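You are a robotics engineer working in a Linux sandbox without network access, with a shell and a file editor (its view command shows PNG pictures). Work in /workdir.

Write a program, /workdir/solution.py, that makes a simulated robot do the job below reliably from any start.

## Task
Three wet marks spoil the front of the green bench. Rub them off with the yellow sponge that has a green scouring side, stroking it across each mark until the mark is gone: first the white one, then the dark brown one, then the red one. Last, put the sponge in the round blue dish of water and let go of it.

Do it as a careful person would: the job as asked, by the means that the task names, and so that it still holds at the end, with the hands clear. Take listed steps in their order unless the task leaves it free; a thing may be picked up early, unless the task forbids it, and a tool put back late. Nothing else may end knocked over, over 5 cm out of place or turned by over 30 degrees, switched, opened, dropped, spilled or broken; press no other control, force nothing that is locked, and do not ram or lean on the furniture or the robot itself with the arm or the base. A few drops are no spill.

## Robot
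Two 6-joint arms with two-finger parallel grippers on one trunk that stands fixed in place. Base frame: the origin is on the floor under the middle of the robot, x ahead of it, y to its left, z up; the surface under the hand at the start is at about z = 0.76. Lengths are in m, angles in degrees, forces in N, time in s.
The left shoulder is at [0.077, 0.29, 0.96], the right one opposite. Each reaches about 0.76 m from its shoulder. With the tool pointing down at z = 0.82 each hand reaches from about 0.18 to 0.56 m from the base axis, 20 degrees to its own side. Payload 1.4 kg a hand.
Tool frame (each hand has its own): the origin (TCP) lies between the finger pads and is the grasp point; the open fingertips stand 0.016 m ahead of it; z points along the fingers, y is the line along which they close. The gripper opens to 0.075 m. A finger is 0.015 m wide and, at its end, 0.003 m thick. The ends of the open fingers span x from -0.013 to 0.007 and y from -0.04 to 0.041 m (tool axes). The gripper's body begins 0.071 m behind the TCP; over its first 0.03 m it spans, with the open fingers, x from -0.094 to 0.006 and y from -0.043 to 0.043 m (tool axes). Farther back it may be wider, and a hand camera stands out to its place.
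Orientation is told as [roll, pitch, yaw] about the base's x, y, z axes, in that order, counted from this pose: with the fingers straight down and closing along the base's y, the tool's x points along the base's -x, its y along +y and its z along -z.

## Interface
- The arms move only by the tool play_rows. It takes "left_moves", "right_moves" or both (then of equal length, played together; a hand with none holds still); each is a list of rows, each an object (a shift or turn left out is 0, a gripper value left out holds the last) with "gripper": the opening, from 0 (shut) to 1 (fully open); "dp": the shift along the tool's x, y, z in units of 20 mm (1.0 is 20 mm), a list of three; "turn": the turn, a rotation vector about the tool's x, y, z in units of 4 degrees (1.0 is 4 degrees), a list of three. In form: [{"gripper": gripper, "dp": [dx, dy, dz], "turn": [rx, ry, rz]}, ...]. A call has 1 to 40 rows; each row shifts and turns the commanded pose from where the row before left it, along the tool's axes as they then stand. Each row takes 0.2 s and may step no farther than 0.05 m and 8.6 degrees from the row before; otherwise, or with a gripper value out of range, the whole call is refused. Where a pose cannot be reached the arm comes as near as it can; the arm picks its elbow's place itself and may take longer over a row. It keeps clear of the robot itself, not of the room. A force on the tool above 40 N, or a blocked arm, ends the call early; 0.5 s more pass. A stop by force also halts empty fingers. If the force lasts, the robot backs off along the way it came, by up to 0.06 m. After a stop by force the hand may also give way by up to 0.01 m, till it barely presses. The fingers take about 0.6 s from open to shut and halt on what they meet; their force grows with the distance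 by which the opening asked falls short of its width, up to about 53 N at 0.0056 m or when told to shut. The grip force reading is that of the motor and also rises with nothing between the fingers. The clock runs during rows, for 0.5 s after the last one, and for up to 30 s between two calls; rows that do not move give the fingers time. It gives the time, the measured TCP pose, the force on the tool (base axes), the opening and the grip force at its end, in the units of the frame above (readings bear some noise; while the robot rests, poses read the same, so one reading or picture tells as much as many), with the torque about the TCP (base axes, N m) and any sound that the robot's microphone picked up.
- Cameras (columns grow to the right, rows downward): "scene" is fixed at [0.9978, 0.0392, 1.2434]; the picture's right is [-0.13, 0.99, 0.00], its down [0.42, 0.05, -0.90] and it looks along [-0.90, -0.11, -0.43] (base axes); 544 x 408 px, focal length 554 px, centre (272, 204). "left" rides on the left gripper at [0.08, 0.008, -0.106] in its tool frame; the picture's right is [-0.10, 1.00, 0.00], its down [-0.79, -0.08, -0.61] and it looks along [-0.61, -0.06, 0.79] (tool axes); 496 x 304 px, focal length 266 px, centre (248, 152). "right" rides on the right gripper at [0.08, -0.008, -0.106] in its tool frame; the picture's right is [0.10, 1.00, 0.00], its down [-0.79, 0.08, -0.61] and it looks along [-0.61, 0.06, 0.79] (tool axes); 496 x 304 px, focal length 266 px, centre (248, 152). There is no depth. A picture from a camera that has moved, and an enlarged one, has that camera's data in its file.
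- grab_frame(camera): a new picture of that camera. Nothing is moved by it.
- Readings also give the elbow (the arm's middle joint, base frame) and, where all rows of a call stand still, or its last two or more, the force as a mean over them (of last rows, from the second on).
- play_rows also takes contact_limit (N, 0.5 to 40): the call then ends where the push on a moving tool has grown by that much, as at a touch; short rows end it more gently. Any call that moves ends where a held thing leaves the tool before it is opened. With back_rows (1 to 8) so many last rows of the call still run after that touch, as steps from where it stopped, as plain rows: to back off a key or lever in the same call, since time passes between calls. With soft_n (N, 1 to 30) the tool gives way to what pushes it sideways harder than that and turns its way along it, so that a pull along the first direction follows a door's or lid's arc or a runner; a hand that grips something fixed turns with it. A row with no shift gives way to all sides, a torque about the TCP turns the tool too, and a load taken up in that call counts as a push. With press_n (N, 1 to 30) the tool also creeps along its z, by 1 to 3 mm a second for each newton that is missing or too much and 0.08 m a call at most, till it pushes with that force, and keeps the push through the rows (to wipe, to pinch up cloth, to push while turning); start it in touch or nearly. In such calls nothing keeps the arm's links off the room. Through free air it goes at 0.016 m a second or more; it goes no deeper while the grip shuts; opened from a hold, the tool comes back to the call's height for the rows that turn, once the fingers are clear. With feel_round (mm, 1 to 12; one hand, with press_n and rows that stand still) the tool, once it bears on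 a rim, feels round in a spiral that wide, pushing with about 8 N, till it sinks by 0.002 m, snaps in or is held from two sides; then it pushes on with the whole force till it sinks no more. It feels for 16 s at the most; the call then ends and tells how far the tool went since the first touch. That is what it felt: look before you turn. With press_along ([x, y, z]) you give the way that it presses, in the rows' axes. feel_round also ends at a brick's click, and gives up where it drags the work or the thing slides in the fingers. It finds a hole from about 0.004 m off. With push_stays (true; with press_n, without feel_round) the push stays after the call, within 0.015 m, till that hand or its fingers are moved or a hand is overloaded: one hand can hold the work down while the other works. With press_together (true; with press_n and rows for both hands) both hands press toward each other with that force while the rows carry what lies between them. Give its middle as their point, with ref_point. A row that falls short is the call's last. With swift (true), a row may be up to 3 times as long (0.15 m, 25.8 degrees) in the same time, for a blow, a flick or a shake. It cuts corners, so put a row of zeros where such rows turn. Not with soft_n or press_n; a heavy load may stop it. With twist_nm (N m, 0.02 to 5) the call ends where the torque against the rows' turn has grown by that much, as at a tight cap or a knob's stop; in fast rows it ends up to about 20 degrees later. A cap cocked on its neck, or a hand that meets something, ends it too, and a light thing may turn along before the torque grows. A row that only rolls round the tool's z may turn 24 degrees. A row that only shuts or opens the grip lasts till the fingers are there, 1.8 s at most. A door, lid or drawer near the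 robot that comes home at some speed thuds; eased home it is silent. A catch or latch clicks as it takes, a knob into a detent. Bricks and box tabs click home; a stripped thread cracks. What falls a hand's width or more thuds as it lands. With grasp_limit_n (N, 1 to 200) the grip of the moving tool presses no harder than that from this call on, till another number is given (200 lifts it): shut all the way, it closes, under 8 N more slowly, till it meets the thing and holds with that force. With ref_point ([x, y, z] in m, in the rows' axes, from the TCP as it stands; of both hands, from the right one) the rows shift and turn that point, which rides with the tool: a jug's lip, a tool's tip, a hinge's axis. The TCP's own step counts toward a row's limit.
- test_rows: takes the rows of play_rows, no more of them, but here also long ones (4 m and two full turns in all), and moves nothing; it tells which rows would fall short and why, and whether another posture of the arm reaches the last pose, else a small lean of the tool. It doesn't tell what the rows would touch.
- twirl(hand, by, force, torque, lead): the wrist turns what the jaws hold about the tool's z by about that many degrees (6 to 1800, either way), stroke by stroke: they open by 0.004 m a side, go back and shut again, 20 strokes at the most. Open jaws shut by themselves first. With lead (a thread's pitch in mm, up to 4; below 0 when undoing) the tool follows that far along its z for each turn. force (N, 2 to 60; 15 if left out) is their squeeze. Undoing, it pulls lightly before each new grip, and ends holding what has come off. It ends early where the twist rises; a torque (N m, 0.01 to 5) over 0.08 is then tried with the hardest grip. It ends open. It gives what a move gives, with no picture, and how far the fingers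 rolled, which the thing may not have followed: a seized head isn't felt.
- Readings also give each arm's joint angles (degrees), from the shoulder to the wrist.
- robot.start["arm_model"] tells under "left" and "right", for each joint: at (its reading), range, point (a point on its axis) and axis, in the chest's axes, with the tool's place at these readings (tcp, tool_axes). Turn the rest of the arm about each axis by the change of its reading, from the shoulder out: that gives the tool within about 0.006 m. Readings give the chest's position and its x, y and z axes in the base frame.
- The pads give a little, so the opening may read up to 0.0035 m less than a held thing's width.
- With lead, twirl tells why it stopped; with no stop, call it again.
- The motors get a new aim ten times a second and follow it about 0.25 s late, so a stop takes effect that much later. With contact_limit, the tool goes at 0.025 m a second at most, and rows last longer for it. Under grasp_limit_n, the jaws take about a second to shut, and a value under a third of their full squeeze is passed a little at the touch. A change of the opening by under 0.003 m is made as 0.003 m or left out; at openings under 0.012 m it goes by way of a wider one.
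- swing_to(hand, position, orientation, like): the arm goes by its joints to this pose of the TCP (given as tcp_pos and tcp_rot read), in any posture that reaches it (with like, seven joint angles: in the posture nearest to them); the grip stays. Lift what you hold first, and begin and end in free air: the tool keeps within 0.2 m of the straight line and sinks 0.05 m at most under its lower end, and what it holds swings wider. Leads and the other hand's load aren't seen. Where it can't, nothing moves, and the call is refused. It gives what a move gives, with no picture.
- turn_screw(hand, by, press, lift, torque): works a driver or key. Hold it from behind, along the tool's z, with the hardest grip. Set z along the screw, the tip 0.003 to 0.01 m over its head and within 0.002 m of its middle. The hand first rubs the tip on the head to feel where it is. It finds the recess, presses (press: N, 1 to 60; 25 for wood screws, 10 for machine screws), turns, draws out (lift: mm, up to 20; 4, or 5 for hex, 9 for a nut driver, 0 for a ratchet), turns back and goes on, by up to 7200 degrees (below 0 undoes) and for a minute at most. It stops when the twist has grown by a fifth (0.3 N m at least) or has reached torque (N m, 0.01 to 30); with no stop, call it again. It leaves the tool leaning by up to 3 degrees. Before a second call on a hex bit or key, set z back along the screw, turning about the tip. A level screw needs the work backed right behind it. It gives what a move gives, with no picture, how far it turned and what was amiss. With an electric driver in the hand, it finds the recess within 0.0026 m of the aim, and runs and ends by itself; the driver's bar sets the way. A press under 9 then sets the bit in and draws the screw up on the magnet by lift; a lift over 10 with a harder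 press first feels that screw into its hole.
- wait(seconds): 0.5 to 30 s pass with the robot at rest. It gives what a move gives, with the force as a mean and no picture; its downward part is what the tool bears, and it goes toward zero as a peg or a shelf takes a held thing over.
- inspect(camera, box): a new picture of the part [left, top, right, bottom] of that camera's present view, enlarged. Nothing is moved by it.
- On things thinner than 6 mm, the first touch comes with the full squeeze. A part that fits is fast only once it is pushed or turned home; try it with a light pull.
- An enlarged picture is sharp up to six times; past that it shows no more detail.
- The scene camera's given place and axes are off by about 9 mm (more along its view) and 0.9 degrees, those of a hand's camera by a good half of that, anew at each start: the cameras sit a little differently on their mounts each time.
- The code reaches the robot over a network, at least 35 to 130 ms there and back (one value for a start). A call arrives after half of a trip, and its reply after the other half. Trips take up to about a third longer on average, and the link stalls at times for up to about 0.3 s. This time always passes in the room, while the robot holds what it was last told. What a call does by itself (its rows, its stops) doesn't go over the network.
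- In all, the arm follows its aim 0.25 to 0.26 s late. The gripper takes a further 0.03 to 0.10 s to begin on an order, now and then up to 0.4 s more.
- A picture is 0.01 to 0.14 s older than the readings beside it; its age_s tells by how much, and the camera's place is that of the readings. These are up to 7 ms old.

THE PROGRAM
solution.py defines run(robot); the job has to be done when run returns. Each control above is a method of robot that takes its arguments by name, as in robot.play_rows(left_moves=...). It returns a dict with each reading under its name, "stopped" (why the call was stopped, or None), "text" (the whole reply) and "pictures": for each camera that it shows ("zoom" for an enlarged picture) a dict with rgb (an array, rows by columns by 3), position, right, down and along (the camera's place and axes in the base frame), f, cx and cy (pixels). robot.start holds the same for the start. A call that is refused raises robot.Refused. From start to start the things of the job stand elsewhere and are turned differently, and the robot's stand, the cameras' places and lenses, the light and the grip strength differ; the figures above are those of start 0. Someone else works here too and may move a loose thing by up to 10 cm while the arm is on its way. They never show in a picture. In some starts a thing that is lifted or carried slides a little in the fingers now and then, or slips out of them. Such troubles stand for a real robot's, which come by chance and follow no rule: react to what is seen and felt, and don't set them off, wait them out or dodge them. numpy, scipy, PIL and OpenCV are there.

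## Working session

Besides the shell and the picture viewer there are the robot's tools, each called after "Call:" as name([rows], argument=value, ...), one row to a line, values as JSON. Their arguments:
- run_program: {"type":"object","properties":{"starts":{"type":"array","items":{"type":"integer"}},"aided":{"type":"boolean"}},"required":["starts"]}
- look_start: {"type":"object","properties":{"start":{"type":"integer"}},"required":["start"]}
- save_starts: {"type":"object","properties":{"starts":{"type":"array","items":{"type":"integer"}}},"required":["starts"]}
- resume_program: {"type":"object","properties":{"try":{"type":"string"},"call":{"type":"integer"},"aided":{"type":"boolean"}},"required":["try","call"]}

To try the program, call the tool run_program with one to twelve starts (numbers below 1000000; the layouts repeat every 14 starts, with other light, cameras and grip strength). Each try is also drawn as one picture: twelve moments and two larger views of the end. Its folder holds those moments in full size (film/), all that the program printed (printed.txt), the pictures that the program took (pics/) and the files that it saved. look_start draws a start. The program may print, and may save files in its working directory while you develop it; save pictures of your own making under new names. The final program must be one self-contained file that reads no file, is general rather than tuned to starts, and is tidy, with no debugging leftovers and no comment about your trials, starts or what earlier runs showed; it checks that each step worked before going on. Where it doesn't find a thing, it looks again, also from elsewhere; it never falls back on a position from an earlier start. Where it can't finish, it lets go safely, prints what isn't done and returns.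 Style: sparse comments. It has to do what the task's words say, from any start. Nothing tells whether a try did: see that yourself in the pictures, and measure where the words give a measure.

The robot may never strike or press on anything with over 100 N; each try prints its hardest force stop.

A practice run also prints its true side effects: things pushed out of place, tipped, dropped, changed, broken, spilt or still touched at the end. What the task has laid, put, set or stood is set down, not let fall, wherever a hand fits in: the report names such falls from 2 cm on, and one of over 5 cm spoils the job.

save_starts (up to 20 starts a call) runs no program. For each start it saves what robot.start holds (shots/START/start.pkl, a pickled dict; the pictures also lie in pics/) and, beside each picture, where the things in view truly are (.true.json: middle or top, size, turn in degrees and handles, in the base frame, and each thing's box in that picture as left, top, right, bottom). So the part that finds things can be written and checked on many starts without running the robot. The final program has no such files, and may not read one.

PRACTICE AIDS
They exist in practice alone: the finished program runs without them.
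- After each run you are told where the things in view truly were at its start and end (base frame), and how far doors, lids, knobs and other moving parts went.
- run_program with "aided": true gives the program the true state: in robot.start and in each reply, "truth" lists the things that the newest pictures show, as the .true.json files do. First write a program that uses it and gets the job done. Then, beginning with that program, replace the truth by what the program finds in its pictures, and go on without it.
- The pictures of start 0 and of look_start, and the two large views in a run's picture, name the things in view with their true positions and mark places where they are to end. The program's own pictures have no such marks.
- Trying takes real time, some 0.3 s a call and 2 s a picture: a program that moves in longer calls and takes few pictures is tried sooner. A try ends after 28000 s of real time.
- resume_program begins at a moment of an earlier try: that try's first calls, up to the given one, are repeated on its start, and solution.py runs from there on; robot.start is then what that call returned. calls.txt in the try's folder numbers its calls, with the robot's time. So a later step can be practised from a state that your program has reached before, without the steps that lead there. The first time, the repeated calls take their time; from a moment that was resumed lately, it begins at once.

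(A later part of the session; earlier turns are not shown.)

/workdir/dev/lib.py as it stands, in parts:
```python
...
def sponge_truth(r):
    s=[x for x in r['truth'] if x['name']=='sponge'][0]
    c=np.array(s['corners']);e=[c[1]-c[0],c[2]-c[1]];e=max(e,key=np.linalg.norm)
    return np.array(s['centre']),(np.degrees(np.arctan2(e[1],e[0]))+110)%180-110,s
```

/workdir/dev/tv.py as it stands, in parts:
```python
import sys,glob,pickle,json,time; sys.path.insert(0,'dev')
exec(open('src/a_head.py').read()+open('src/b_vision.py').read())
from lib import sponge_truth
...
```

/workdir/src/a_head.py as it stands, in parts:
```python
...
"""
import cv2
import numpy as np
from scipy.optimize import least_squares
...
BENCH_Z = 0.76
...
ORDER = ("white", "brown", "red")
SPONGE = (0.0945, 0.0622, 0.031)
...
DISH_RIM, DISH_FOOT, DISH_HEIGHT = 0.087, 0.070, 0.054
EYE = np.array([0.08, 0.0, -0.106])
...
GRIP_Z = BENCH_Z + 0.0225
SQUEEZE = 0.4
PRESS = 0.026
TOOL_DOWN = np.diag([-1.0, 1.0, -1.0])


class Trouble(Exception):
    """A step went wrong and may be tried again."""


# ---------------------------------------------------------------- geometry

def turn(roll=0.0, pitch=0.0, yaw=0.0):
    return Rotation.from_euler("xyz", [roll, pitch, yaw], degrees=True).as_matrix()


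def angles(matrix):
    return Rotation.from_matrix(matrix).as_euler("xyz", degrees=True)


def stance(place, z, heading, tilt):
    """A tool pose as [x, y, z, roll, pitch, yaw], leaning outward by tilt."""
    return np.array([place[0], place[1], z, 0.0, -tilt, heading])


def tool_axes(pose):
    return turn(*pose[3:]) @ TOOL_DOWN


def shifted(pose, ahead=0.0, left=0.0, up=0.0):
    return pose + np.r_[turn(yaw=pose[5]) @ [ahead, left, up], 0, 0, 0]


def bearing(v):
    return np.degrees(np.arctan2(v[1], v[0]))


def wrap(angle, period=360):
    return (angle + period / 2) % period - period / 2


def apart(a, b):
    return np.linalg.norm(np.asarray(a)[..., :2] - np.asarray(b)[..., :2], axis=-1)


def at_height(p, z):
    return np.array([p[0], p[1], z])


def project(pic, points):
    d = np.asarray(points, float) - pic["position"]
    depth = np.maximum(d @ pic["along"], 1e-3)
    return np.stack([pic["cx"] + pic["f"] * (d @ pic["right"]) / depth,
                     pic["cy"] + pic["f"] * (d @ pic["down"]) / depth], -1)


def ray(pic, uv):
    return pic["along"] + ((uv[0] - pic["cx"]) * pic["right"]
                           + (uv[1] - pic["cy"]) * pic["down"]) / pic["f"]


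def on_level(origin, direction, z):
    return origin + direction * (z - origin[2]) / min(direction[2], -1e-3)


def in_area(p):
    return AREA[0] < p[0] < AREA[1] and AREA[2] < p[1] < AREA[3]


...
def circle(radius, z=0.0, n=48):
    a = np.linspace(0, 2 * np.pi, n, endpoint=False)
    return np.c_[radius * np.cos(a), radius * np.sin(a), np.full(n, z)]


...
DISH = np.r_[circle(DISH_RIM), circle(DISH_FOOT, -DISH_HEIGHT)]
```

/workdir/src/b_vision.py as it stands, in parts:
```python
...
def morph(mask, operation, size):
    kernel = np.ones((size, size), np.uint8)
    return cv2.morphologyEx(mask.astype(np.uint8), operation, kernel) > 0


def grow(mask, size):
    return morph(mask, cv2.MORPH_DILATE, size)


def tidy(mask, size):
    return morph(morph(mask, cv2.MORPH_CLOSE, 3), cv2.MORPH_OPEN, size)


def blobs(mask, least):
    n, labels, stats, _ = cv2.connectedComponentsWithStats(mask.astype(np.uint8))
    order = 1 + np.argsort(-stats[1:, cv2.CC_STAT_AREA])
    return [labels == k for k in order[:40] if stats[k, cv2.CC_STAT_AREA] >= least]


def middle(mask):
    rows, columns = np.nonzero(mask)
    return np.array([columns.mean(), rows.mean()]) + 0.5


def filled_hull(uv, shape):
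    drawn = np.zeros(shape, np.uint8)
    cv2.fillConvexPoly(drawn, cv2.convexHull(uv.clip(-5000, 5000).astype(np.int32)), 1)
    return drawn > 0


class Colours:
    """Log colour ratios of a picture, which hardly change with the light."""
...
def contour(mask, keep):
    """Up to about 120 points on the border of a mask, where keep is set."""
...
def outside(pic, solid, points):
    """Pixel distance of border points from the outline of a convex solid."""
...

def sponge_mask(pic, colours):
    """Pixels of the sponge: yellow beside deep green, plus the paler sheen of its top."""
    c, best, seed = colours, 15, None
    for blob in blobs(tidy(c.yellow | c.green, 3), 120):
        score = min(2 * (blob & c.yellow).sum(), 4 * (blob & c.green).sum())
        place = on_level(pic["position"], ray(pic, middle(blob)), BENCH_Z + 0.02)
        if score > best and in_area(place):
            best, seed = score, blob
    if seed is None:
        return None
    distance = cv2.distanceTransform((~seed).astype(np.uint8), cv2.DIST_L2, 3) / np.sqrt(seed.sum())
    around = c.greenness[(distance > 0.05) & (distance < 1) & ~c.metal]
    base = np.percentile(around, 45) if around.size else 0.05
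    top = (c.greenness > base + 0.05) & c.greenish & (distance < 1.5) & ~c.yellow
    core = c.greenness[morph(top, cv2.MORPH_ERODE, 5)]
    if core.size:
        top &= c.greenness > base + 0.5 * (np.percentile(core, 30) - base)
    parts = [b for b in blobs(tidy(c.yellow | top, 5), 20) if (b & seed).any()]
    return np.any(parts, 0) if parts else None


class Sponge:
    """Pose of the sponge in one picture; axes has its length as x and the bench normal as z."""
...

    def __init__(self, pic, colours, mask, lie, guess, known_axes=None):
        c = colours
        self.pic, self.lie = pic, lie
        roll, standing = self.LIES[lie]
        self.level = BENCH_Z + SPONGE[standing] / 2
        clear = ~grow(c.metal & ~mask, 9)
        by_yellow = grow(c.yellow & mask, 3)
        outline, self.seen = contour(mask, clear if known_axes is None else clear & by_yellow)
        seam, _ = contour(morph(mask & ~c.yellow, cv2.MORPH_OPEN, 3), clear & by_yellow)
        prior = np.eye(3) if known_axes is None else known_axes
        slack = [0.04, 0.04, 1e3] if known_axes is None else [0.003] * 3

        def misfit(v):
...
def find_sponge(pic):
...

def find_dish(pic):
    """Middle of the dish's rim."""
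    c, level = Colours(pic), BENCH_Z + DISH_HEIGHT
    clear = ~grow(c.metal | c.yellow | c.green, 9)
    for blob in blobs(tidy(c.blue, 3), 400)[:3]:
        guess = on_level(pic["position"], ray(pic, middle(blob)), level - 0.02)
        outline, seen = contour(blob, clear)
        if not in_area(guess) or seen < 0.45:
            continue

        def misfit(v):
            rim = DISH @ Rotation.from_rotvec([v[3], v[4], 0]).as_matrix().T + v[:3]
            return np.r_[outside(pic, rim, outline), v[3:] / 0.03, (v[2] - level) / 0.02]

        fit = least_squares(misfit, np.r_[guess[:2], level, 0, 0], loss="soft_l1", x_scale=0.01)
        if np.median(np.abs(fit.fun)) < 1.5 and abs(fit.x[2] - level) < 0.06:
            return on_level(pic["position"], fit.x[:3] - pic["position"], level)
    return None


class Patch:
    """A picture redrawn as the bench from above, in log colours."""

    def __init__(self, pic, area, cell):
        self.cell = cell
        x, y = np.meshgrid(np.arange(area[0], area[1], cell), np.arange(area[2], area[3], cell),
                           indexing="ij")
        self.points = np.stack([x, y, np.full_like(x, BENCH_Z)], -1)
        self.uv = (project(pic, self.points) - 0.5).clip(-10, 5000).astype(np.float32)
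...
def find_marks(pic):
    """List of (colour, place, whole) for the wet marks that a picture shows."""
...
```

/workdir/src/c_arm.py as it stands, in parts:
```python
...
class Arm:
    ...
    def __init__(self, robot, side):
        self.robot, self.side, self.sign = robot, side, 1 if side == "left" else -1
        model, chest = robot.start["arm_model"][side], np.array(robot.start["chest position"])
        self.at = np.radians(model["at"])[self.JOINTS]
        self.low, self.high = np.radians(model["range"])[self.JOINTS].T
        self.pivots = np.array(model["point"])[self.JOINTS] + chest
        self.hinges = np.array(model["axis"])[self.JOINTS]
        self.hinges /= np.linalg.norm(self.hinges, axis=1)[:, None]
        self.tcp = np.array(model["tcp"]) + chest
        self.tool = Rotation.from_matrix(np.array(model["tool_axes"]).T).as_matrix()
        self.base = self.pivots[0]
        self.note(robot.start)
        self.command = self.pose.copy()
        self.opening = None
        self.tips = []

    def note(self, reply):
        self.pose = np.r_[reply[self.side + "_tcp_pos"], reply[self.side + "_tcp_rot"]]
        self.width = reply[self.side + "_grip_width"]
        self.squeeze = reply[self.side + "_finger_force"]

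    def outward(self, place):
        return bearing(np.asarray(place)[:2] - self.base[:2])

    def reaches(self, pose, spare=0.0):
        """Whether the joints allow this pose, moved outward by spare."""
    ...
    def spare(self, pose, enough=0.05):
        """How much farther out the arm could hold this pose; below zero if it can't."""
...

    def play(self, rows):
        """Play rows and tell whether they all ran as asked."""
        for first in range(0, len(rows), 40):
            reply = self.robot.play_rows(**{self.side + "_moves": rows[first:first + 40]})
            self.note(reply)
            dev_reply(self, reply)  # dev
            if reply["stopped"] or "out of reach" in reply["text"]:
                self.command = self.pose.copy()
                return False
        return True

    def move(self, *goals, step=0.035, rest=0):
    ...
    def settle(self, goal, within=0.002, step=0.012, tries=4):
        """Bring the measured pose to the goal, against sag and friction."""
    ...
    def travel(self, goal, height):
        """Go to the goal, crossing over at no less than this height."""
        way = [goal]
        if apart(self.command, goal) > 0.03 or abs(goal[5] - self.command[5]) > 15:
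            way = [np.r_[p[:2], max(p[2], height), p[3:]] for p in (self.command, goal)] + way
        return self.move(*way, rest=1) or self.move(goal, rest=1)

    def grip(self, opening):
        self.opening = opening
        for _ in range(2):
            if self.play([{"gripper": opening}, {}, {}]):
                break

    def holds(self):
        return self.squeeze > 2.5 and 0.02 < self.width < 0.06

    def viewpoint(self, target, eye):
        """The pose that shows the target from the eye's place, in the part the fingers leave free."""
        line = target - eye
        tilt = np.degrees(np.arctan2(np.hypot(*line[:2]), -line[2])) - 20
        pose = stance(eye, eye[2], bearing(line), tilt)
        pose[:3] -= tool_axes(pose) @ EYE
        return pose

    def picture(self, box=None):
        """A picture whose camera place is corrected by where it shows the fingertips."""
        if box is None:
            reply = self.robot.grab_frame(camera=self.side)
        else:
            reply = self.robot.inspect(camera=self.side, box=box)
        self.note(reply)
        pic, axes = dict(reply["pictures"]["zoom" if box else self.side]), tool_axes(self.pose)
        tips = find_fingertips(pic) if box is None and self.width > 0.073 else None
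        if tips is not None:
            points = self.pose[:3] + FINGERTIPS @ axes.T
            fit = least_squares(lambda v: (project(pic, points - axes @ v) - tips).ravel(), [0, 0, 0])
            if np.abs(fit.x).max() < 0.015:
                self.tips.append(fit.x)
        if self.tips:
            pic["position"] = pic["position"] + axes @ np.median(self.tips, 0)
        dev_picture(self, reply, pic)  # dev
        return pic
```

```bash
cd /workdir && python - <<'E'
s=open('src/b_vision.py').read()
a=s.index('def find_dish'); b=s.index('class Patch:')
new='''def find_dish(pic):
    """Middle of the dish's rim."""
    c, level = Colours(pic), BENCH_Z + DISH_HEIGHT
    clear = ~grow(c.metal | c.yellow | c.green, 9)
    parts = blobs(tidy(c.blue, 3), 200)[:6]
    places = [on_level(pic["position"], ray(pic, middle(p)), level - 0.02) for p in parts]
    for guess in filter(in_area, places[:3]):
        mask = np.any([p for p, q in zip(parts, places) if apart(q, guess) < 0.14], 0)
        within = morph(filled_hull(np.argwhere(mask)[:, ::-1], mask.shape), cv2.MORPH_ERODE, 7)
        outline, _ = contour(mask, clear & ~within)
        if len(outline) < 20:
            continue

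        def misfit(v):
            solid = DISH @ Rotation.from_rotvec([v[3], v[4], 0]).as_matrix().T + v[:3]
            return np.r_[outside(pic, solid, outline), v[3:] / 0.03, (v[2] - level) / 0.02]

        fit = least_squares(misfit, np.r_[guess[:2], level, 0, 0], loss="soft_l1", x_scale=0.01)
        sectors = {int(bearing(uv) // 30) for uv in outline - project(pic, fit.x[:3])}
        if np.median(np.abs(fit.fun)) < 1.5 and abs(fit.x[2] - level) < 0.06 and len(sectors) > 6:
            return on_level(pic["position"], fit.x[:3] - pic["position"], level)
    return None


'''
s=s[:a]+new+s[b:]
s+='''

def sightings(pic):
    """List of (name, place, weight) for all that a picture shows of the job."""
    found = [(colour, place, 1.0 if whole else 0.5) for colour, place, whole in find_marks(pic)]
    sponge, dish = find_sponge(pic), find_dish(pic)
    if sponge:
        found.append(("sponge", sponge.place, 1.0))
    if dish is not None:
        found.append(("dish", dish, 1.0))
    return found


def locate(views):
    """Places that the views agree on, allowing each camera to be turned from where it is read."""
    places, kept = {}, []
    for name in ORDER + ("sponge", "dish"):
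        seen = [(k, p, w) for k, (_, _, found) in enumerate(views) for n, p, w in found if n == name]
        groups = [[s for s in seen if apart(s[1], p) < 0.08] for _, p, _ in seen]
        best = max(groups, key=lambda group: sum(s[2] for s in group), default=[])
        if sum(s[2] for s in best) >= 2:
            kept += [(len(places), *s) for s in best]
            places[name] = np.median([s[1] for s in best], 0)
    if not places:
        return {}
    thing, view, point, weight = map(np.array, zip(*kept))
    eye = np.array([v[0]["position"] for v in views])[view]
    slack = np.array([[v[1]] for v in views])

    def unit(v):
        return v / np.linalg.norm(v, axis=1)[:, None]

    def misfit(v):
        twists, flat = v[:3 * len(views)].reshape(-1, 3), v[3 * len(views):].reshape(-1, 2)
        turned = Rotation.from_rotvec(twists[view]).apply(unit(point - eye))
        error = turned - unit(np.c_[flat[thing], point[:, 2]] - eye)
        return np.r_[(error * weight[:, None]).ravel() / 0.015, (twists / slack).ravel()]

    start = np.r_[np.zeros(3 * len(views)), np.ravel([p[:2] for p in places.values()])]
    flat = least_squares(misfit, start, loss="soft_l1").x[3 * len(views):].reshape(-1, 2)
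    return {name: at_height(p, BENCH_Z) for name, p in zip(places, flat)}
'''
open('src/b_vision.py','w').write(s)
E
cat > dev/tl.py <<'E'
import sys,glob,pickle,json,time; sys.path.insert(0,'dev')
exec(open('src/a_head.py').read()+open('src/b_vision.py').read())
from lib import sponge_truth
np.set_printoptions(precision=3,suppress=True,linewidth=200)
for s in range(20):
    st=pickle.load(open(f'shots/{s}/start.pkl','rb')); st['truth']=json.load(open(f'shots/{s}/pics/000_scene.true.json'))['things']
    ct,yaw,_=sponge_truth(st); dish=np.array([x for x in st['truth'] if 'dish' in x['name']][0]['centre'])
    V=[(p,.02 if k=='scene' else .07) for k,p in st['pictures'].items()]
    for f in glob.glob(f'runs/006_start{s}/log.pkl'):
        V+=[(r['pictures'][c],.07) for t,c,r,a in pickle.load(open(f,'rb')) if t=='survey']
    W=[(p,k,sightings(p)) for p,k in V]
    P=locate(W)
    print(s,len(V),'ndish',sum(n=='dish' for v in W for n,_,_ in v[2]),{k:v[:2] for k,v in P.items()},'err',(P['sponge']-ct)[:2] if 'sponge' in P else None,(P['dish']-dish)[:2] if 'dish' in P else None)
E
python dev/tl.py | sed 's/array//g'
```

```text
0 7 ndish 6 {'white': ([0.497, 0.058]), 'brown': ([ 0.526, -0.065]), 'red': ([0.396, 0.005]), 'sponge': ([0.442, 0.142]), 'dish': ([ 0.36 , -0.163])} err [-0.002  0.005] [-0.008  0.005]
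1 7 ndish 6 {'white': ([0.509, 0.103]), 'brown': ([ 0.547, -0.013]), 'red': ([0.409, 0.051]), 'sponge': ([0.452, 0.219]), 'dish': ([ 0.363, -0.158])} err [0.004 0.   ] [0.012 0.003]
2 7 ndish 5 {'white': ([0.463, 0.106]), 'brown': ([0.569, 0.042]), 'red': ([0.427, 0.001]), 'sponge': ([0.346, 0.139]), 'dish': ([ 0.595, -0.223])} err [0.004 0.003] [ 0.01  -0.005]
3 3 ndish 2 {'white': ([0.501, 0.154]), 'brown': ([0.538, 0.027]), 'red': ([0.402, 0.101]), 'sponge': ([0.446, 0.259]), 'dish': ([ 0.398, -0.204])} err [0.001 0.003] [0.003 0.   ]
4 7 ndish 3 {'white': ([0.604, 0.056]), 'brown': ([ 0.639, -0.062]), 'red': ([0.506, 0.003]), 'sponge': ([0.569, 0.161]), 'dish': ([ 0.513, -0.311])} err [0.003 0.006] [ 0.017 -0.004]
5 7 ndish 5 {'white': ([0.536, 0.095]), 'brown': ([ 0.568, -0.022]), 'red': ([0.44 , 0.046]), 'sponge': ([0.499, 0.186]), 'dish': ([ 0.456, -0.211])} err [-0.012 -0.007] [-0.009 -0.   ]
6 3 ndish 2 {'white': ([0.548, 0.089]), 'brown': ([ 0.574, -0.023]), 'red': ([0.447, 0.042]), 'sponge': ([0.482, 0.209]), 'dish': ([ 0.453, -0.239])} err [-0.004 -0.004] [-0.004 -0.004]
7 7 ndish 5 {'white': ([0.548, 0.093]), 'brown': ([ 0.573, -0.027]), 'red': ([0.446, 0.045]), 'sponge': ([0.503, 0.182]), 'dish': ([ 0.381, -0.138])} err [-0.001 -0.003] [-0.01  -0.005]
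8 7 ndish 5 {'white': ([0.585, 0.05 ]), 'brown': ([ 0.619, -0.068]), 'red': ([ 0.489, -0.001]), 'sponge': ([0.544, 0.165]), 'dish': ([ 0.5  , -0.296])} err [-0.016 -0.002] [-0.001  0.006]
9 7 ndish 5 {'white': ([0.56, 0.14]), 'brown': ([0.592, 0.018]), 'red': ([0.457, 0.092]), 'sponge': ([0.512, 0.229]), 'dish': ([ 0.424, -0.211])} err [ 0.009 -0.007] [ 0.001 -0.013]
10 7 ndish 5 {'white': ([0.596, 0.06 ]), 'brown': ([ 0.633, -0.059]), 'red': ([0.501, 0.006]), 'sponge': ([0.536, 0.154]), 'dish': ([ 0.481, -0.3  ])} err [-0.004  0.007] [0.009 0.002]
11 3 ndish 2 {'white': ([0.548, 0.096]), 'brown': ([ 0.574, -0.017]), 'sponge': ([0.49 , 0.209]), 'dish': ([ 0.465, -0.262])} err [-0.001  0.003] [-0.002  0.003]
12 7 ndish 6 {'white': ([0.582, 0.154]), 'brown': ([0.614, 0.035]), 'red': ([0.486, 0.104]), 'sponge': ([0.523, 0.243]), 'dish': ([ 0.506, -0.196])} err [-0.015  0.004] [-0.01   0.003]
13 3 ndish 2 {'sponge': ([0.453, 0.19 ]), 'dish': ([ 0.363, -0.163])} err [-0.009 -0.005] [-0.01  -0.005]
14 3 ndish 2 {'brown': ([ 0.526, -0.068]), 'sponge': ([0.438, 0.14 ]), 'dish': ([ 0.36 , -0.169])} err [-0.006  0.003] [-0.008 -0.001]
15 3 ndish 2 {'white': ([0.504, 0.113]), 'brown': ([ 0.543, -0.011]), 'red': ([0.406, 0.058]), 'sponge': ([0.446, 0.221]), 'dish': ([ 0.354, -0.157])} err [-0.002  0.002] [0.003 0.004]
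16 3 ndish 3 {'white': ([0.446, 0.106]), 'brown': ([0.55 , 0.044]), 'red': ([ 0.413, -0.001]), 'sponge': ([0.333, 0.137]), 'dish': ([ 0.56 , -0.208])} err [-0.009  0.001] [-0.025  0.01 ]
17 3 ndish 2 {'white': ([0.493, 0.159]), 'brown': ([0.526, 0.039]), 'red': ([0.396, 0.106]), 'sponge': ([0.441, 0.263]), 'dish': ([ 0.389, -0.199])} err [-0.004  0.007] [-0.006  0.005]
18 3 ndish 2 {'brown': ([ 0.64 , -0.061]), 'red': ([ 0.513, -0.001]), 'sponge': ([0.57 , 0.163]), 'dish': ([ 0.507, -0.303])} err [0.004 0.008] [0.011 0.004]
19 3 ndish 2 {'white': ([0.554, 0.093]), 'brown': ([ 0.588, -0.015]), 'red': ([0.457, 0.05 ]), 'sponge': ([0.517, 0.197]), 'dish': ([ 0.471, -0.207])} err [0.006 0.004] [0.006 0.004]
```

```bash
cd /workdir && cat > src/d_job.py <<'E'


class Watch:
    """The view of one place from the hand that does not hold the sponge."""

    def __init__(self, arm, place, variant):
        self.arm = arm
        back, aside, up = WATCH_FROM[variant % len(WATCH_FROM)]
        self.eye = at_height(place, BENCH_Z) + [-back, arm.sign * aside, up]
        self.eye[0] = max(self.eye[0], 0.2)
        self.aim(place)

    def aim(self, place):
        self.place = place
        self.arm.go_look(place, self.eye)
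        self.whole = self.arm.picture()

    def zoom(self):
        uv = project(self.whole, self.place + np.r_[circle(0.125), circle(0.1, 0.1)])
        size = self.whole["rgb"].shape[1::-1]
        return self.arm.picture(np.r_[uv.min(0), uv.max(0)].clip(0, size * 2).astype(int).tolist())

    def patch(self):
        x, y = self.place[:2]
        return Patch(self.zoom(), (x - 0.1, x + 0.1, y - 0.1, y + 0.1), 0.001)


def held_sponge(pic, lie, heading, height):
    """Where a picture shows the sponge that is held this high above the bench."""
    colours = Colours(pic)
    mask = sponge_mask(pic, colours, split=True)
    if mask is None:
        return None
    level = BENCH_Z + SPONGE[2] / 2 + height
    guess = on_level(pic["position"], ray(pic, middle(mask)), level)
    fit = Sponge(pic, colours, mask, lie, (guess, heading), height=height)
    dev("held fit", fit.place, guess, fit.centre, fit.yaw, heading, fit.match, fit.sound)  # dev
    return fit.place if fit.sound and fit.match > 0.6 and apart(fit.place, guess) < 0.03 else guess


# ---------------------------------------------------------------- the job

class Job:
    def __init__(self, robot):
        self.robot = robot
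        self.arms = [Arm(robot, "left"), Arm(robot, "right")]
        self.todo = list(ORDER) + ["dish"]
        self.places = {}
        self.tints = {}
        self.holder = None
        self.setbacks = 0

    def other(self, arm):
        return self.arms[arm is self.arms[0]]

    def do(self):
        self.survey(ORDER + ("sponge", "dish"), self.robot.start["pictures"])
        while self.todo:
            try:
                arm = self.hand_for_next()
                if self.todo[0] == "dish":
                    self.stow(arm)
                else:
                    self.wipe(arm, self.todo[0])
                print("done:", self.todo.pop(0))
            except Trouble as trouble:
                dev("TROUBLE", trouble)  # dev
                self.setbacks += 1
                if self.setbacks > 15:
                    raise
                print(f"{trouble}; trying again")
                self.regroup()
        for arm in self.arms:
            arm.park()

    def regroup(self):
        for arm in self.arms:
            if arm.pose[2] < GRIP_Z + 0.05:
                arm.move(np.r_[arm.pose[:2], GRIP_Z + 0.07, arm.pose[3:]], step=0.015)
            if arm is not self.holder or not arm.holds():
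                arm.grip(1)
        if self.holder and not self.holder.holds():
            self.places["sponge"] = at_height(self.holder.held_at, BENCH_Z)
            self.holder = None

    def survey(self, names, pictures):
        views = [(pic, 0.02 if name == "scene" else 0.07, sightings(pic)) for name, pic in pictures.items()]
        for eye, targets in SURVEY:
            for arm in self.arms:
                for target in targets if arm is not self.holder else ():
                    arm.go_look(np.array(target) * [1, arm.sign, 1], np.array(eye) * [1, arm.sign, 1])
                    pic = arm.picture()
                    views.append((pic, 0.07, sightings(pic)))
            places = locate(views)
            dev("survey", places)  # dev
            if all(name in places for name in names):
                self.places.update({name: places[name] for name in names})
                return
        raise Trouble("could not find: " + ", ".join(name for name in names if name not in places))

    # Choosing hands and poses

    def room(self, pose):
        """Gap between the hand's camera or body and the dish."""
        points = pose[:3] + HAND[:, :3] @ tool_axes(pose).T
        beside = apart(points, self.places["dish"]) - DISH_RIM - 0.035
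        return (np.maximum(beside, points[:, 2] - BENCH_Z - DISH_HEIGHT) - HAND[:, 3]).min()

    def best_stance(self, arm, name, tilt):
        """The easiest pose for holding the sponge on a place, and the margin that it leaves."""
        place, best = self.places[name] + arm.bias, (-np.inf, None)
        for swing in (0, 15, -15, 30, -30, 45, -45):
            pose = stance(place, GRIP_Z, arm.outward(place) + swing, tilt)
            ease = min(arm.spare(pose), 0.05 if name == "dish" else 0.02 + self.room(pose))
            if ease > best[0] + 0.003:
                best = ease, pose
            if ease >= 0.05:
                break
        return best

    def share_out(self):
        """Which hand takes the sponge to each place still to do, with few changes of hands."""
        def strain(arm, name):
            ease = max(self.best_stance(arm, name, tilt)[0] for tilt in TILTS)
            return 35 * (0.05 - ease) + 10 * (ease < 0.005)

        names = ([] if self.holder else ["sponge"]) + self.todo
        strains = {(arm, name): strain(arm, name) for arm in self.arms for name in names}

        def cost(hands):
            chain = ((self.holder,) if self.holder else ()) + hands
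            changes = sum(1 - 0.1 * k for k in range(1, len(chain)) if chain[k] is not chain[k - 1])
            return changes + sum(strains[pair] for pair in zip(hands, names))

        hands = min(product(self.arms, repeat=len(names)), key=cost)
        dev("share", [(n, h.side, round(strains[h, n], 2), round(strains[self.other(h), n], 2)) for h, n in zip(hands, names)])  # dev
        return dict(zip(names, hands))

    def hand_for_next(self):
        hands = self.share_out()
        arm = hands[self.todo[0]]
        if self.holder is None:
            first = hands["sponge"]
            self.pick(first, [name for name in self.todo if hands[name] is first])
        if self.holder is not arm or self.best_stance(arm, self.todo[0], arm.tilt)[0] < 0 or arm.loose:
            errands = [name for name in self.todo if hands[name] is arm]
            self.lay_down(arm, errands)
            self.pick(arm, errands)
        return arm

    def best_grasp(self, arm, place, yaw, errands):
        """The easiest pose for taking a sponge that lies so, and the margin that it leaves."""
        best = (-np.inf, None)
        for tilt in TILTS:
            later = min([self.best_stance(arm, name, tilt)[0] for name in errands], default=0.05)
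            nearer = arm.outward(place) + wrap(yaw - arm.outward(place), 180)
            for heading in (nearer, nearer - 180 * np.sign(nearer - arm.outward(place))):
                pose = stance(place, GRIP_Z, heading, tilt)
                way = [shifted(pose, back, 0, up - APPROACH[-1][1]) for back, up in APPROACH]
                ease = min(min(arm.spare(p), 0.02 + self.room(p)) for p in way)
                score = ease + min(later, 0.05) - (ease < 0.01)
                if score > best[0] + 0.005:
                    best = score, pose, ease
        return best[2], best[1]

    # Taking and leaving the sponge

    def look_for_sponge(self, arm):
        """The sponge as this hand's camera sees it from near by."""
        for swing, tilt, distance in ((0, 40, 0.27), (0, 40, 0.4), (-arm.sign * 35, 35, 0.36)):
            place = self.places["sponge"]
            line = turn(0, -tilt, arm.outward(place) + swing) @ [0, 0, -distance]
            arm.go_look(place, place - line)
            sponge = find_sponge(arm.picture())
            if sponge:
                if apart(sponge.place, place) > 0.04:
                    self.places["sponge"] = at_height(sponge.place, BENCH_Z)
                if sponge.seen > 0.8:
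                    return sponge
        if sponge:
            return sponge
        arm.park()
        self.survey(("sponge", "dish"), self.robot.grab_frame(camera="scene")["pictures"])
        raise Trouble("the sponge was not where it was last seen")

    def pick(self, arm, errands):
        self.other(arm).park()
        sponge = self.look_for_sponge(arm)
        ease, grasp = self.best_grasp(arm, sponge.place, sponge.yaw, errands)
        dev("pick", arm.side, sponge.lie, sponge.place, sponge.yaw, ease, grasp)  # dev
        if sponge.lie == "edge" or ease < 0:
            raise Trouble("the sponge lay badly for taking")
        tilt = -grasp[4]
        arm.travel(shifted(grasp, APPROACH[0][0], 0, APPROACH[0][1]), GRIP_Z + 0.11)
        centre, axes = sponge.place, turn(yaw=grasp[5])
        for stage, (back, up) in enumerate(APPROACH):
            for attempt in range(4):
                level = turn(yaw=bearing(axes[:, 0])) @ axes.T
                shift = level @ (centre + axes @ [back, 0, up] - arm.pose[:3])
                dev("servo", stage, attempt, turn(yaw=-grasp[5]) @ shift)  # dev
                if attempt and np.abs(shift).max() < (0.012 if stage < 2 else 0.003):
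                    break
                if stage or attempt:
                    goal = np.r_[arm.pose[:3] + shift, angles(axes @ turn(0, -tilt, 0))]
                    arm.settle(goal, 0.002 if stage > 1 else 0.006, tries=2)
                fit = self.refit(arm, sponge.lie, centre, axes, close=stage > 1)
                if apart(fit.centre, centre) > (0.025 if stage else 0.06):
                    self.places["sponge"] = at_height(fit.place, BENCH_Z)
                    raise Trouble("the sponge has moved")
                centre, axes = fit.centre, fit.axes
        arm.grip(SQUEEZE)
        arm.tilt, arm.floor, arm.held_at = tilt, arm.pose[2], arm.pose[:3]
        arm.askew = arm.pose[3:5] - [0, -tilt]
        self.holder, self.lie = arm, sponge.lie
        dev_truth("gripped", arm)  # dev
        arm.move(shifted(arm.command, up=0.045), step=0.012)
        arm.loose = False
        self.check_hold(arm)

    def refit(self, arm, lie, centre, axes, close):
        pic = arm.picture()
        colours = Colours(pic)
        mask = sponge_mask(pic, colours)
        if mask is None:
            raise Trouble("the sponge is out of sight")
        if close:
            fit = Sponge(pic, colours, mask, lie, (centre, 0), known_axes=axes)
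        else:
            fit = Sponge(pic, colours, mask, lie, (centre, bearing(axes[:, 0])))
        dev("refit", fit.centre, angles(fit.axes), round(fit.match, 2), round(fit.seen, 2), round(fit.cost, 2), fit.sound)  # dev
        if not fit.sound or fit.match < (0.4 if close else 0.7):
            raise Trouble("the sponge does not lie as it did")
        return fit

    def check_hold(self, arm):
        if not arm.holds():
            dev_truth("lost", arm)  # dev
            raise Trouble("the sponge is not in the hand")
        arm.held_at = arm.pose[:3]

    def carry(self, arm, goal):
        """Take the sponge to a pose, low over the bench but clear of the dish."""
        way = np.linspace(arm.command, goal, 8)
        near = any(apart(p, self.places["dish"]) < 0.19 or self.room(p) < 0.02 for p in way)
        arm.travel(goal, arm.floor + (0.09 if near else 0.045))
        self.check_hold(arm)

    def touch_down(self, arm, level):
        """Lower the sponge till the hand stops following."""
        arm.move(np.r_[arm.command[:2], level + 0.015, arm.command[3:]], step=0.006)
        lag = max(0, arm.pose[2] - arm.command[2])
        while arm.pose[2] - arm.command[2] < lag + 0.011:
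            self.check_hold(arm)
            if arm.pose[2] < level - 0.04 or not arm.move(shifted(arm.command, up=-0.008), step=0.005):
                raise Trouble("the sponge did not come to rest where it should")
        self.check_hold(arm)
        dev_truth("touch", arm)  # dev

    def let_go(self, arm):
        arm.move(np.r_[arm.command[:2], arm.pose[2] - 0.004, arm.command[3:]], step=0.006)
        self.check_hold(arm)
        dev_truth("release", arm)  # dev
        arm.grip(1)
        self.places["sponge"], self.holder = at_height(arm.pose[:3] - arm.bias, BENCH_Z), None
        arm.move(np.r_[arm.command[:2], arm.pose[2] + 0.1, arm.command[3:]], step=0.015)

    def free_spot(self, giver, taker, errands):
        """A pose that leaves the sponge on clear bench, where the taker can get it."""
        known = np.array([p[:2] for p in self.places.values()], np.float32)
        marks = [self.places[name] for name in self.todo[:-1]]
        low, high = known.min(0) - 0.03, known.max(0) + 0.03
        spots = [np.array([x, y, BENCH_Z]) for x in np.arange(low[0], high[0], 0.02)
                 for y in np.arange(low[1], high[1], 0.02)
                 if cv2.pointPolygonTest(cv2.convexHull(known), (x, y), True) > -0.025]
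        spots = [p for p in spots if apart(p, self.places["dish"]) > 0.175]
        spots.sort(key=lambda p: max(apart(p, giver.base), apart(p, taker.base)))
        best = (-np.inf, None)
        for spot in spots:
            for swing in (0, 20, -20, 40, -40):
                heading = (giver.outward(spot) + taker.outward(spot)) / 2 + swing
                pose = stance(spot, GRIP_Z, heading, giver.tilt)
                lane = [shifted(pose, ahead) for ahead in (0.02, -0.02, -0.07)]
                ease = min([apart(p, mark) - 0.055 for p in lane for mark in marks] + [0.02 + self.room(pose)])
                if ease > best[0]:
                    ease = min(ease, giver.spare(shifted(pose, up=0.05)))
                if ease > best[0]:
                    ease = min(ease, self.best_grasp(taker, spot, heading, errands)[0])
                if ease > best[0]:
                    best = ease, pose
                if ease > 0.035:
                    return pose
        if best[0] < 0:
            raise Trouble("no free spot for changing the grip")
        return best[1]

    def lay_down(self, taker, errands):
        giver = self.holder
        pose = giver.holding(self.free_spot(giver, taker, errands))
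        pose[:3] += giver.bias
        dev("lay down", pose)  # dev
        self.carry(giver, shifted(pose, up=0.04))
        giver.settle(shifted(pose, up=0.04), 0.006, tries=2)
        self.touch_down(giver, giver.floor)
        self.let_go(giver)

    # Wiping

    def watch_mark(self, arm, colour):
        """A view of a mark, centred on it as that camera sees it."""
        place = self.places[colour]
        for variant in range(len(WATCH_FROM)):
            watch = Watch(arm, place, variant)
            for _ in range(2):
                seen = [p for name, p, whole in find_marks(watch.whole)
                        if name == colour and apart(p, place) < 0.12]
                if not seen:
                    break
                found = min(seen, key=lambda p: apart(p, place))
                if apart(found, watch.place) < 0.025:
                    watch.place = found
                    return watch
                watch.aim(found)
            if colour in self.tints:
                return watch
        raise Trouble(f"the {colour} mark is not to be seen")

    def stand_back(self, arm, pose):
        self.carry(arm, shifted(pose, -0.13, arm.sign * 0.03, 0.07))

    def wipe(self, arm, colour):
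        pose = arm.holding(self.best_stance(arm, colour, arm.tilt)[1])
        self.stand_back(arm, pose)
        watch = self.watch_mark(self.other(arm), colour)
        patch = watch.patch()
        self.tints[colour] = None
        dev_patch(colour, patch)  # dev
        for _ in range(3):
            self.rub(arm, watch, watch.place, pose, colour)
            self.stand_back(arm, pose)
            patch = watch.patch()
            dev_patch(colour, patch)  # dev

    def clear_of_things(self, place, heading, colour):
        """Whether the sponge can lie here without touching the dish or a mark whose turn is to come."""
        for name in self.todo:
            offset = np.abs(turn(yaw=-heading) @ (self.places[name] - place))[:2]
            gap = np.linalg.norm(np.maximum(offset - np.array(SPONGE[:2]) / 2, 0))
            if name != colour and gap < (DISH_RIM + 0.01 if name == "dish" else 0.036):
                return False
        return True

    def rub(self, arm, watch, target, pose, colour):
        """Set the sponge on a place of the watched view and stroke it to and fro there."""
        hover = shifted(pose, up=0.04) + np.r_[(target - watch.place)[:2], 0, 0, 0, 0]
        self.carry(arm, hover)
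        arm.settle(hover, 0.008, tries=1)
        seen = held_sponge(watch.zoom(), self.lie, pose[5], arm.pose[2] - arm.floor)
        if seen is not None and 0.008 < apart(seen, target) < 0.09:
            arm.move(arm.command + np.r_[(target - seen)[:2], 0, 0, 0, 0], step=0.015)
        self.touch_down(arm, arm.floor)
        arm.floor = arm.pose[2]
        seen = held_sponge(watch.zoom(), self.lie, pose[5], 0)
        if seen is None or apart(seen, target) > 0.06:
            raise Trouble("the sponge is not on the mark")
        dev("rub offset", target - seen)  # dev
        centre = np.r_[(arm.pose[:3] + target - seen)[:2], arm.floor - PRESS, pose[3:]]
        pose[:3] = at_height(centre[:3] + watch.place - target, arm.floor)
        arm.bias = at_height(pose[:3] - self.places[colour], 0)
        place = self.places[colour] + target - watch.place
        lags, last = {}, np.zeros(2)
        for stroke in STROKES:
            for share in (1, 0.8, 0.6, 0.4, 0.2, 0):
                offset = share * turn(yaw=pose[5]) @ np.r_[stroke, 0]
                if self.clear_of_things(place + offset, pose[5], colour):
                    break
            goal = centre + np.r_[offset, 0, 0, 0]
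            way = round(bearing(stroke - last) / 90) % 4
            lag = lags.setdefault(way, np.array([0, 0, 0, 0, 3.0, 0]))
            command = arm.within_reach(goal + lag)
            ran = arm.move(command, step=0.015)
            self.check_hold(arm)
            dev("stroke", stroke, turn(yaw=-pose[5]) @ (arm.pose - goal)[:3], arm.pose[3:] - goal[3:], arm.squeeze, ran)  # dev
            lag += 0.8 * (command - lag - arm.pose) * [1, 1, 0, 0, 0.5, 0]
            lag[:] = lag.clip(-LAG_LIMIT, LAG_LIMIT)
            last = stroke
        arm.move(np.r_[arm.pose[:2], arm.floor + 0.04, pose[3:]], step=0.012)
        self.check_hold(arm)

    # Putting the sponge away

    def watch_dish(self, arm):
        for variant in range(len(WATCH_FROM)):
            watch = Watch(arm, self.places["dish"], variant)
            for _ in range(3):
                found = find_dish(watch.whole)
                if found is None:
                    break
                if apart(found, watch.place) < 0.03:
                    watch.place = at_height(found, BENCH_Z)
                    return watch, found
                watch.aim(at_height(found, BENCH_Z))
        self.survey(("dish",), self.robot.grab_frame(camera="scene")["pictures"])
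        raise Trouble("the dish was not where it was last seen")

    def stow(self, arm):
        watch, dish = self.watch_dish(self.other(arm))
        pose = arm.holding(self.best_stance(arm, "dish", arm.tilt)[1])
        hover = shifted(pose, up=0.085)
        self.carry(arm, hover)
        for _ in range(5):
            arm.settle(hover, 0.004, tries=2)
            self.check_hold(arm)
            pic = watch.zoom()
            again = find_dish(pic)
            dish = dish if again is None else again
            seen = held_sponge(pic, self.lie, pose[5], arm.pose[2] - arm.floor)
            dev("stow", dish, again, seen)  # dev
            dev_truth("hover", arm)  # dev
            if seen is None:
                raise Trouble("the sponge is not over the dish")
            if apart(seen, dish) < 0.006:
                break
            hover[:2] = (arm.pose[:3] + dish - seen)[:2]
        self.touch_down(arm, arm.floor + 0.007)
        watch.zoom()  # dev
        self.let_go(arm)
        arm.park()
        watch.zoom()  # dev


def run(robot):
    dev_start(robot)  # dev
    job = Job(robot)
    try:
        job.do()
    except (Trouble, robot.Refused) as problem:
        print(f"stopped: {problem}; not done: {', '.join(job.todo)}")
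    finally:  # dev
        dev_end(job)  # dev
E
python - <<'E'
s=open('/workdir/src/a_head.py').read()
s=s.replace('import cv2\n','from itertools import product\n\nimport cv2\n')
s=s.replace('''PRESS = 0.026
''','''PRESS = 0.026
TILTS = (20, 30, 40)
LAG_LIMIT = np.array([0.045, 0.045, 0, 0, 8, 0])

# Balls (x, y, z, radius in the tool frame) round the parts of the hand that hang low
HAND = np.array([[0.087, 0, -0.115, 0.018], [0.04, 0, -0.1, 0.01], [-0.015, 0, -0.075, 0.025]])
# Camera place and the points it looks at, for the left hand; mirrored for the right
SURVEY = (((0.2, 0.22, 1.12), ((0.42, 0.17, BENCH_Z), (0.55, 0.03, BENCH_Z))),
          ((0.33, 0.2, 1.15), ((0.5, 0.3, BENCH_Z), (0.65, 0.12, BENCH_Z), (0.42, 0.0, BENCH_Z))),
          ((0.2, 0.38, 1.1), ((0.35, 0.3, BENCH_Z), (0.6, 0.35, BENCH_Z), (0.5, 0.05, BENCH_Z))))
# Places of the watching camera: back from, aside of and above what it watches
WATCH_FROM = ((0.16, 0.27, 0.35), (0.07, 0.3, 0.3), (0.24, 0.27, 0.28))
# Stages of the grasp: ahead of and above the sponge's middle
APPROACH = ((-0.1, 0.09), (-0.08, 0.05), (-0.073, 0.014), (-0.04, 0.01), (0.0, 0.007))
# Ends of the strokes: ahead and left of the mark's middle
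STROKES = np.array([(35, 0), (-35, 0), (35, 0), (-35, 0), (0, 0), (0, 40), (0, -40), (0, 40), (0, -40),
                    (-35, -20), (35, -20), (35, 20), (-35, 20), (0, 0)]) / 1000
''')
open('/workdir/src/a_head.py','w').write(s)

s=open('/workdir/src/b_vision.py').read()
s=s.replace('def sponge_mask(pic, colours):','def sponge_mask(pic, colours, split=False):')
s=s.replace('''    c, best, seed = colours, 15, None
    for blob in blobs(tidy(c.yellow | c.green, 3), 120):
        score = min(2 * (blob & c.yellow).sum(), 4 * (blob & c.green).sum())
        place = on_level(pic["position"], ray(pic, middle(blob)), BENCH_Z + 0.02)
        if score > best and in_area(place):
            best, seed = score, blob
    if seed is None:
        return None
''','''    c, best, seed, parts = colours, 15, None, []
    for blob in blobs(tidy(c.yellow | c.green, 3), 120):
        score = min(2 * (blob & c.yellow).sum(), 4 * (blob & c.green).sum())
        place = on_level(pic["position"], ray(pic, middle(blob)), BENCH_Z + 0.02)
        if score > 15 and in_area(place):
            parts.append((score, blob, place))
    if not parts:
        return None
    _, seed, place = max(parts, key=lambda part: part[0])
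    if split:
        seed = np.any([blob for _, blob, p in parts if apart(p, place) < 0.08], 0)
''').replace("c, best, seed, parts = colours, 15, None, []","c, parts = colours, []")
s=s.replace("known_axes=None):","known_axes=None, height=0.0):")
s=s.replace("self.level = BENCH_Z + SPONGE[standing] / 2","self.level = BENCH_Z + SPONGE[standing] / 2 + height")
open('/workdir/src/b_vision.py','w').write(s)

s=open('/workdir/src/c_arm.py').read()
s=s.replace('''        self.opening = None
        self.tips = []
''','''        self.tips = []
        self.bias = np.zeros(3)
        self.tilt, self.askew, self.floor = 0, np.zeros(2), GRIP_Z
        self.held_at, self.loose = self.pose[:3], False
''').replace('''        self.opening = opening
''','')
s=s.replace('''    def play(self, rows):''','''    def within_reach(self, pose):
        if self.reaches(pose):
            return pose
        return pose + np.r_[turn(yaw=self.outward(pose)) @ [self.spare(pose, 0), 0, 0], 0, 0, 0]

    def holding(self, pose):
        """This pose with the height and lean at which the held sponge lies flat on the bench."""
        return np.r_[pose[:2], self.floor, pose[3:5] + self.askew, pose[5]]

    def play(self, rows):''')
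s=s.replace('''        return self.move(*way, rest=1) or self.move(goal, rest=1)
''','''        way = [self.within_reach(p) for p in way]
        if not self.move(*way, rest=1):
            raise Trouble(f"the {self.side} hand was held up on its way")

    def park(self):
        self.travel(stance((0.27, self.sign * 0.33), 1.02, 0, 10), 0.95)
''')
a=s.index('    def viewpoint'); b=s.index('    def picture')
s=s[:a]+'''    def go_look(self, target, eye):
        """Show the target from the eye's place, in the part of the picture that the fingers leave free."""
        line = target - eye
        tilt = np.degrees(np.arctan2(np.hypot(*line[:2]), -line[2])) - 20
        pose = stance(eye, eye[2], bearing(line), tilt)
        pose[:3] -= tool_axes(pose) @ EYE
        self.travel(pose, 0.92)

'''+s[b:]
open('/workdir/src/c_arm.py','w').write(s)
E
cat > src/z_dev.py <<'E'


import pickle, time
np.set_printoptions(precision=4, suppress=True, linewidth=220, legacy="1.25" if np.__version__ > "2" else False)
DEV = {"pics": [], "patches": [], "n": 0, "t": 0, "reply": None}
def dev(*a):
    print(f"[{DEV['n']} {DEV['t']}]", *a, file=DEV["f"], flush=True)
def dev_start(robot):
    DEV["f"] = open("log.txt", "w"); DEV["robot"] = robot; DEV["t0"] = time.time()
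    DEV["truth"] = {x["name"]: x for x in robot.start.get("truth", [])}
def dev_seen(reply):
    DEV["n"] += 1; DEV["t"] = reply.get("time_s"); DEV["reply"] = reply
    for x in reply.get("truth", []):
        old = DEV["truth"].get(x["name"])
        if old and "dish" in x["name"] and apart(old["centre"], x["centre"]) > 0.004:
            dev("DISH MOVED", old["centre"], x["centre"])
        DEV["truth"][x["name"]] = x
def dev_reply(arm, reply):
    dev_seen(reply)
    if reply["stopped"] or "out of reach" in reply["text"]:
        dev("STOP", arm.side, reply["stopped"], [l for l in reply["text"].split("\n") if "reach" in l], arm.command, arm.pose, arm.width, arm.squeeze)
    extra = [k for k in reply if not k.startswith(("left_", "right_", "chest", "text", "time", "truth", "pict", "stop"))]
    if extra: dev("EXTRA", {k: reply[k] for k in extra})
def dev_picture(arm, reply, pic):
    dev_seen(reply)
    DEV["pics"].append((DEV["n"], arm.side, pic, arm.pose.copy(), reply.get("truth")))
def dev_truth(tag, arm):
    out = ""
    if DEV["truth"]:
        r = DEV["robot"].grab_frame(camera=arm.side); dev_seen(r)
        DEV["pics"].append((DEV["n"], arm.side + " " + tag, r["pictures"][arm.side], arm.pose.copy(), r.get("truth")))
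        s = DEV["truth"].get("sponge"); d = [x for k, x in DEV["truth"].items() if "dish" in k]
        if s:
            c = np.array(s["corners"])
            out = f"sponge {s['centre']} zs {c[:, 2]} rel {turn(yaw=-arm.pose[5]) @ (np.array(s['centre']) - arm.pose[:3])} dish-sponge {(np.array(d[0]['centre']) - s['centre'])[:2] if d else None}"
    dev(tag, arm.side, arm.pose, "err", (arm.pose - arm.command)[:3], arm.width, arm.squeeze, out)
def dev_patch(colour, patch):
    DEV["patches"].append((DEV["n"], colour, DEV["pics"][-1][2], patch.points[0, 0], patch.points[-1, -1]))
def dev_end(job):
    dev("END", job.todo, job.setbacks, round(time.time() - DEV["t0"]))
    pickle.dump({k: DEV[k] for k in ("pics", "patches")}, open("log.pkl", "wb"))
E
cat > build.py <<'E'
import sys,re
final='--final' in sys.argv
parts=['a_head','b_vision','c_arm','d_job']+([] if final else ['z_dev'])
s=''
for n in parts:
    s=s.rstrip('\n')+('\n\n\n' if s else '')+open(f'/workdir/src/{n}.py').read().lstrip('\n')
if final: s=''.join(l for l in s.splitlines(True) if not l.rstrip().endswith('# dev'))
for f in [a for a in sys.argv[1:] if a.endswith('.py')]: s+='\n\n'+open(f).read()
compile(s,'solution.py','exec')
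open('/workdir/solution.py','w').write(s.rstrip('\n')+'\n')
print(len(s.splitlines()),'lines')
E
python build.py && python -c "import solution"
```

```text
1065 lines
```

Call:
run_program(starts=[0,4,5], aided=true)

```text
start 0: the program crashed; ended at 2 s after 2 calls; force stops 0; side effects: none; picture: runs/008_start0/film.png
truly, at the start (base frame, m): sponge middle [0.444, 0.137, 0.776]; blue water dish middle [0.368, -0.168, 0.787], turned 0.0 degrees; steel strip middle [0.636, 0.246, 0.761], turned 57.0 degrees; steel strip middle [0.645, 0.284, 0.761], turned 49.0 degrees; steel strip middle [0.659, 0.249, 0.761], turned 64.0 degrees
truly, at the end (base frame, m): sponge middle [0.444, 0.137, 0.776]; blue water dish middle [0.368, -0.168, 0.787], turned 0.0 degrees; steel strip middle [0.636, 0.246, 0.761], turned 57.0 degrees
Traceback (most recent call last):
  File "solution.py", line 1020, in run
    job.do()
    ~~~~~~^^
  File "solution.py", line 642, in do
    self.survey(ORDER + ("sponge", "dish"), self.robot.start["pictures"])
    ~~~~~~~~~~~^^^^^^^^^^^^^^^^^^^^^^^^^^^^^^^^^^^^^^^^^^^^^^^^^^^^^^^^^^
  File "solution.py", line 677, in survey
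    pic = arm.picture()
  File "solution.py", line 574, in picture
    self.note(reply)
    ~~~~~~~~~^^^^^^^
  File "solution.py", line 458, in note
    self.pose = np.r_[reply[self.side + "_tcp_pos"], reply[self.side + "_tcp_rot"]]
                      ~~~~~^^^^^^^^^^^^^^^^^^^^^^^^
KeyError: 'left_tcp_pos'

start 4: the program crashed; ended at 3 s after 2 calls; force stops 0; side effects: none; picture: runs/008_start4/film.png
truly, at the start (base frame, m): sponge middle [0.566, 0.155, 0.776]; blue water dish middle [0.496, -0.307, 0.787], turned 79.0 degrees
truly, at the end (base frame, m): sponge middle [0.566, 0.155, 0.776]; blue water dish middle [0.496, -0.307, 0.787], turned 79.0 degrees
Traceback (most recent call last):
  File "solution.py", line 1020, in run
    job.do()
    ~~~~~~^^
  File "solution.py", line 642, in do
    self.survey(ORDER + ("sponge", "dish"), self.robot.start["pictures"])
    ~~~~~~~~~~~^^^^^^^^^^^^^^^^^^^^^^^^^^^^^^^^^^^^^^^^^^^^^^^^^^^^^^^^^^
  File "solution.py", line 677, in survey
    pic = arm.picture()
  File "solution.py", line 574, in picture
    self.note(reply)
    ~~~~~~~~~^^^^^^^
  File "solution.py", line 458, in note
    self.pose = np.r_[reply[self.side + "_tcp_pos"], reply[self.side + "_tcp_rot"]]
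                      ~~~~~^^^^^^^^^^^^^^^^^^^^^^^^
KeyError: 'left_tcp_pos'

start 5: the program crashed; ended at 4 s after 2 calls; force stops 0; side effects: none; picture: runs/008_start5/film.png
truly, at the start (base frame, m): sponge middle [0.511, 0.193, 0.776]; blue water dish middle [0.465, -0.211, 0.787], turned 89.0 degrees
truly, at the end (base frame, m): sponge middle [0.511, 0.193, 0.776]; blue water dish middle [0.465, -0.211, 0.787], turned 89.0 degrees
Traceback (most recent call last):
  File "solution.py", line 1020, in run
    job.do()
    ~~~~~~^^
  File "solution.py", line 642, in do
    self.survey(ORDER + ("sponge", "dish"), self.robot.start["pictures"])
    ~~~~~~~~~~~^^^^^^^^^^^^^^^^^^^^^^^^^^^^^^^^^^^^^^^^^^^^^^^^^^^^^^^^^^
  File "solution.py", line 677, in survey
    pic = arm.picture()
  File "solution.py", line 574, in picture
    self.note(reply)
    ~~~~~~~~~^^^^^^^
  File "solution.py", line 458, in note
    self.pose = np.r_[reply[self.side + "_tcp_pos"], reply[self.side + "_tcp_rot"]]
                      ~~~~~^^^^^^^^^^^^^^^^^^^^^^^^
KeyError: 'left_tcp_pos'
```

```bash
cd /workdir && python - <<'E'
s=open('/workdir/src/c_arm.py').read()
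s=s.replace('''        self.note(reply)
        pic, axes''','''        pic, axes''')
open('/workdir/src/c_arm.py','w').write(s)
s=open('/workdir/src/z_dev.py').read()
s=s.replace('''DEV["t"] = reply.get("time_s")''','''DEV["t"] = reply.get("time_s", DEV["t"])''')
open('/workdir/src/z_dev.py','w').write(s)
E
python build.py; wc -l src/*
```

```text
1064 lines
  130 src/a_head.py
  301 src/b_vision.py
  153 src/c_arm.py
  439 src/d_job.py
   41 src/z_dev.py
 1064 total
```

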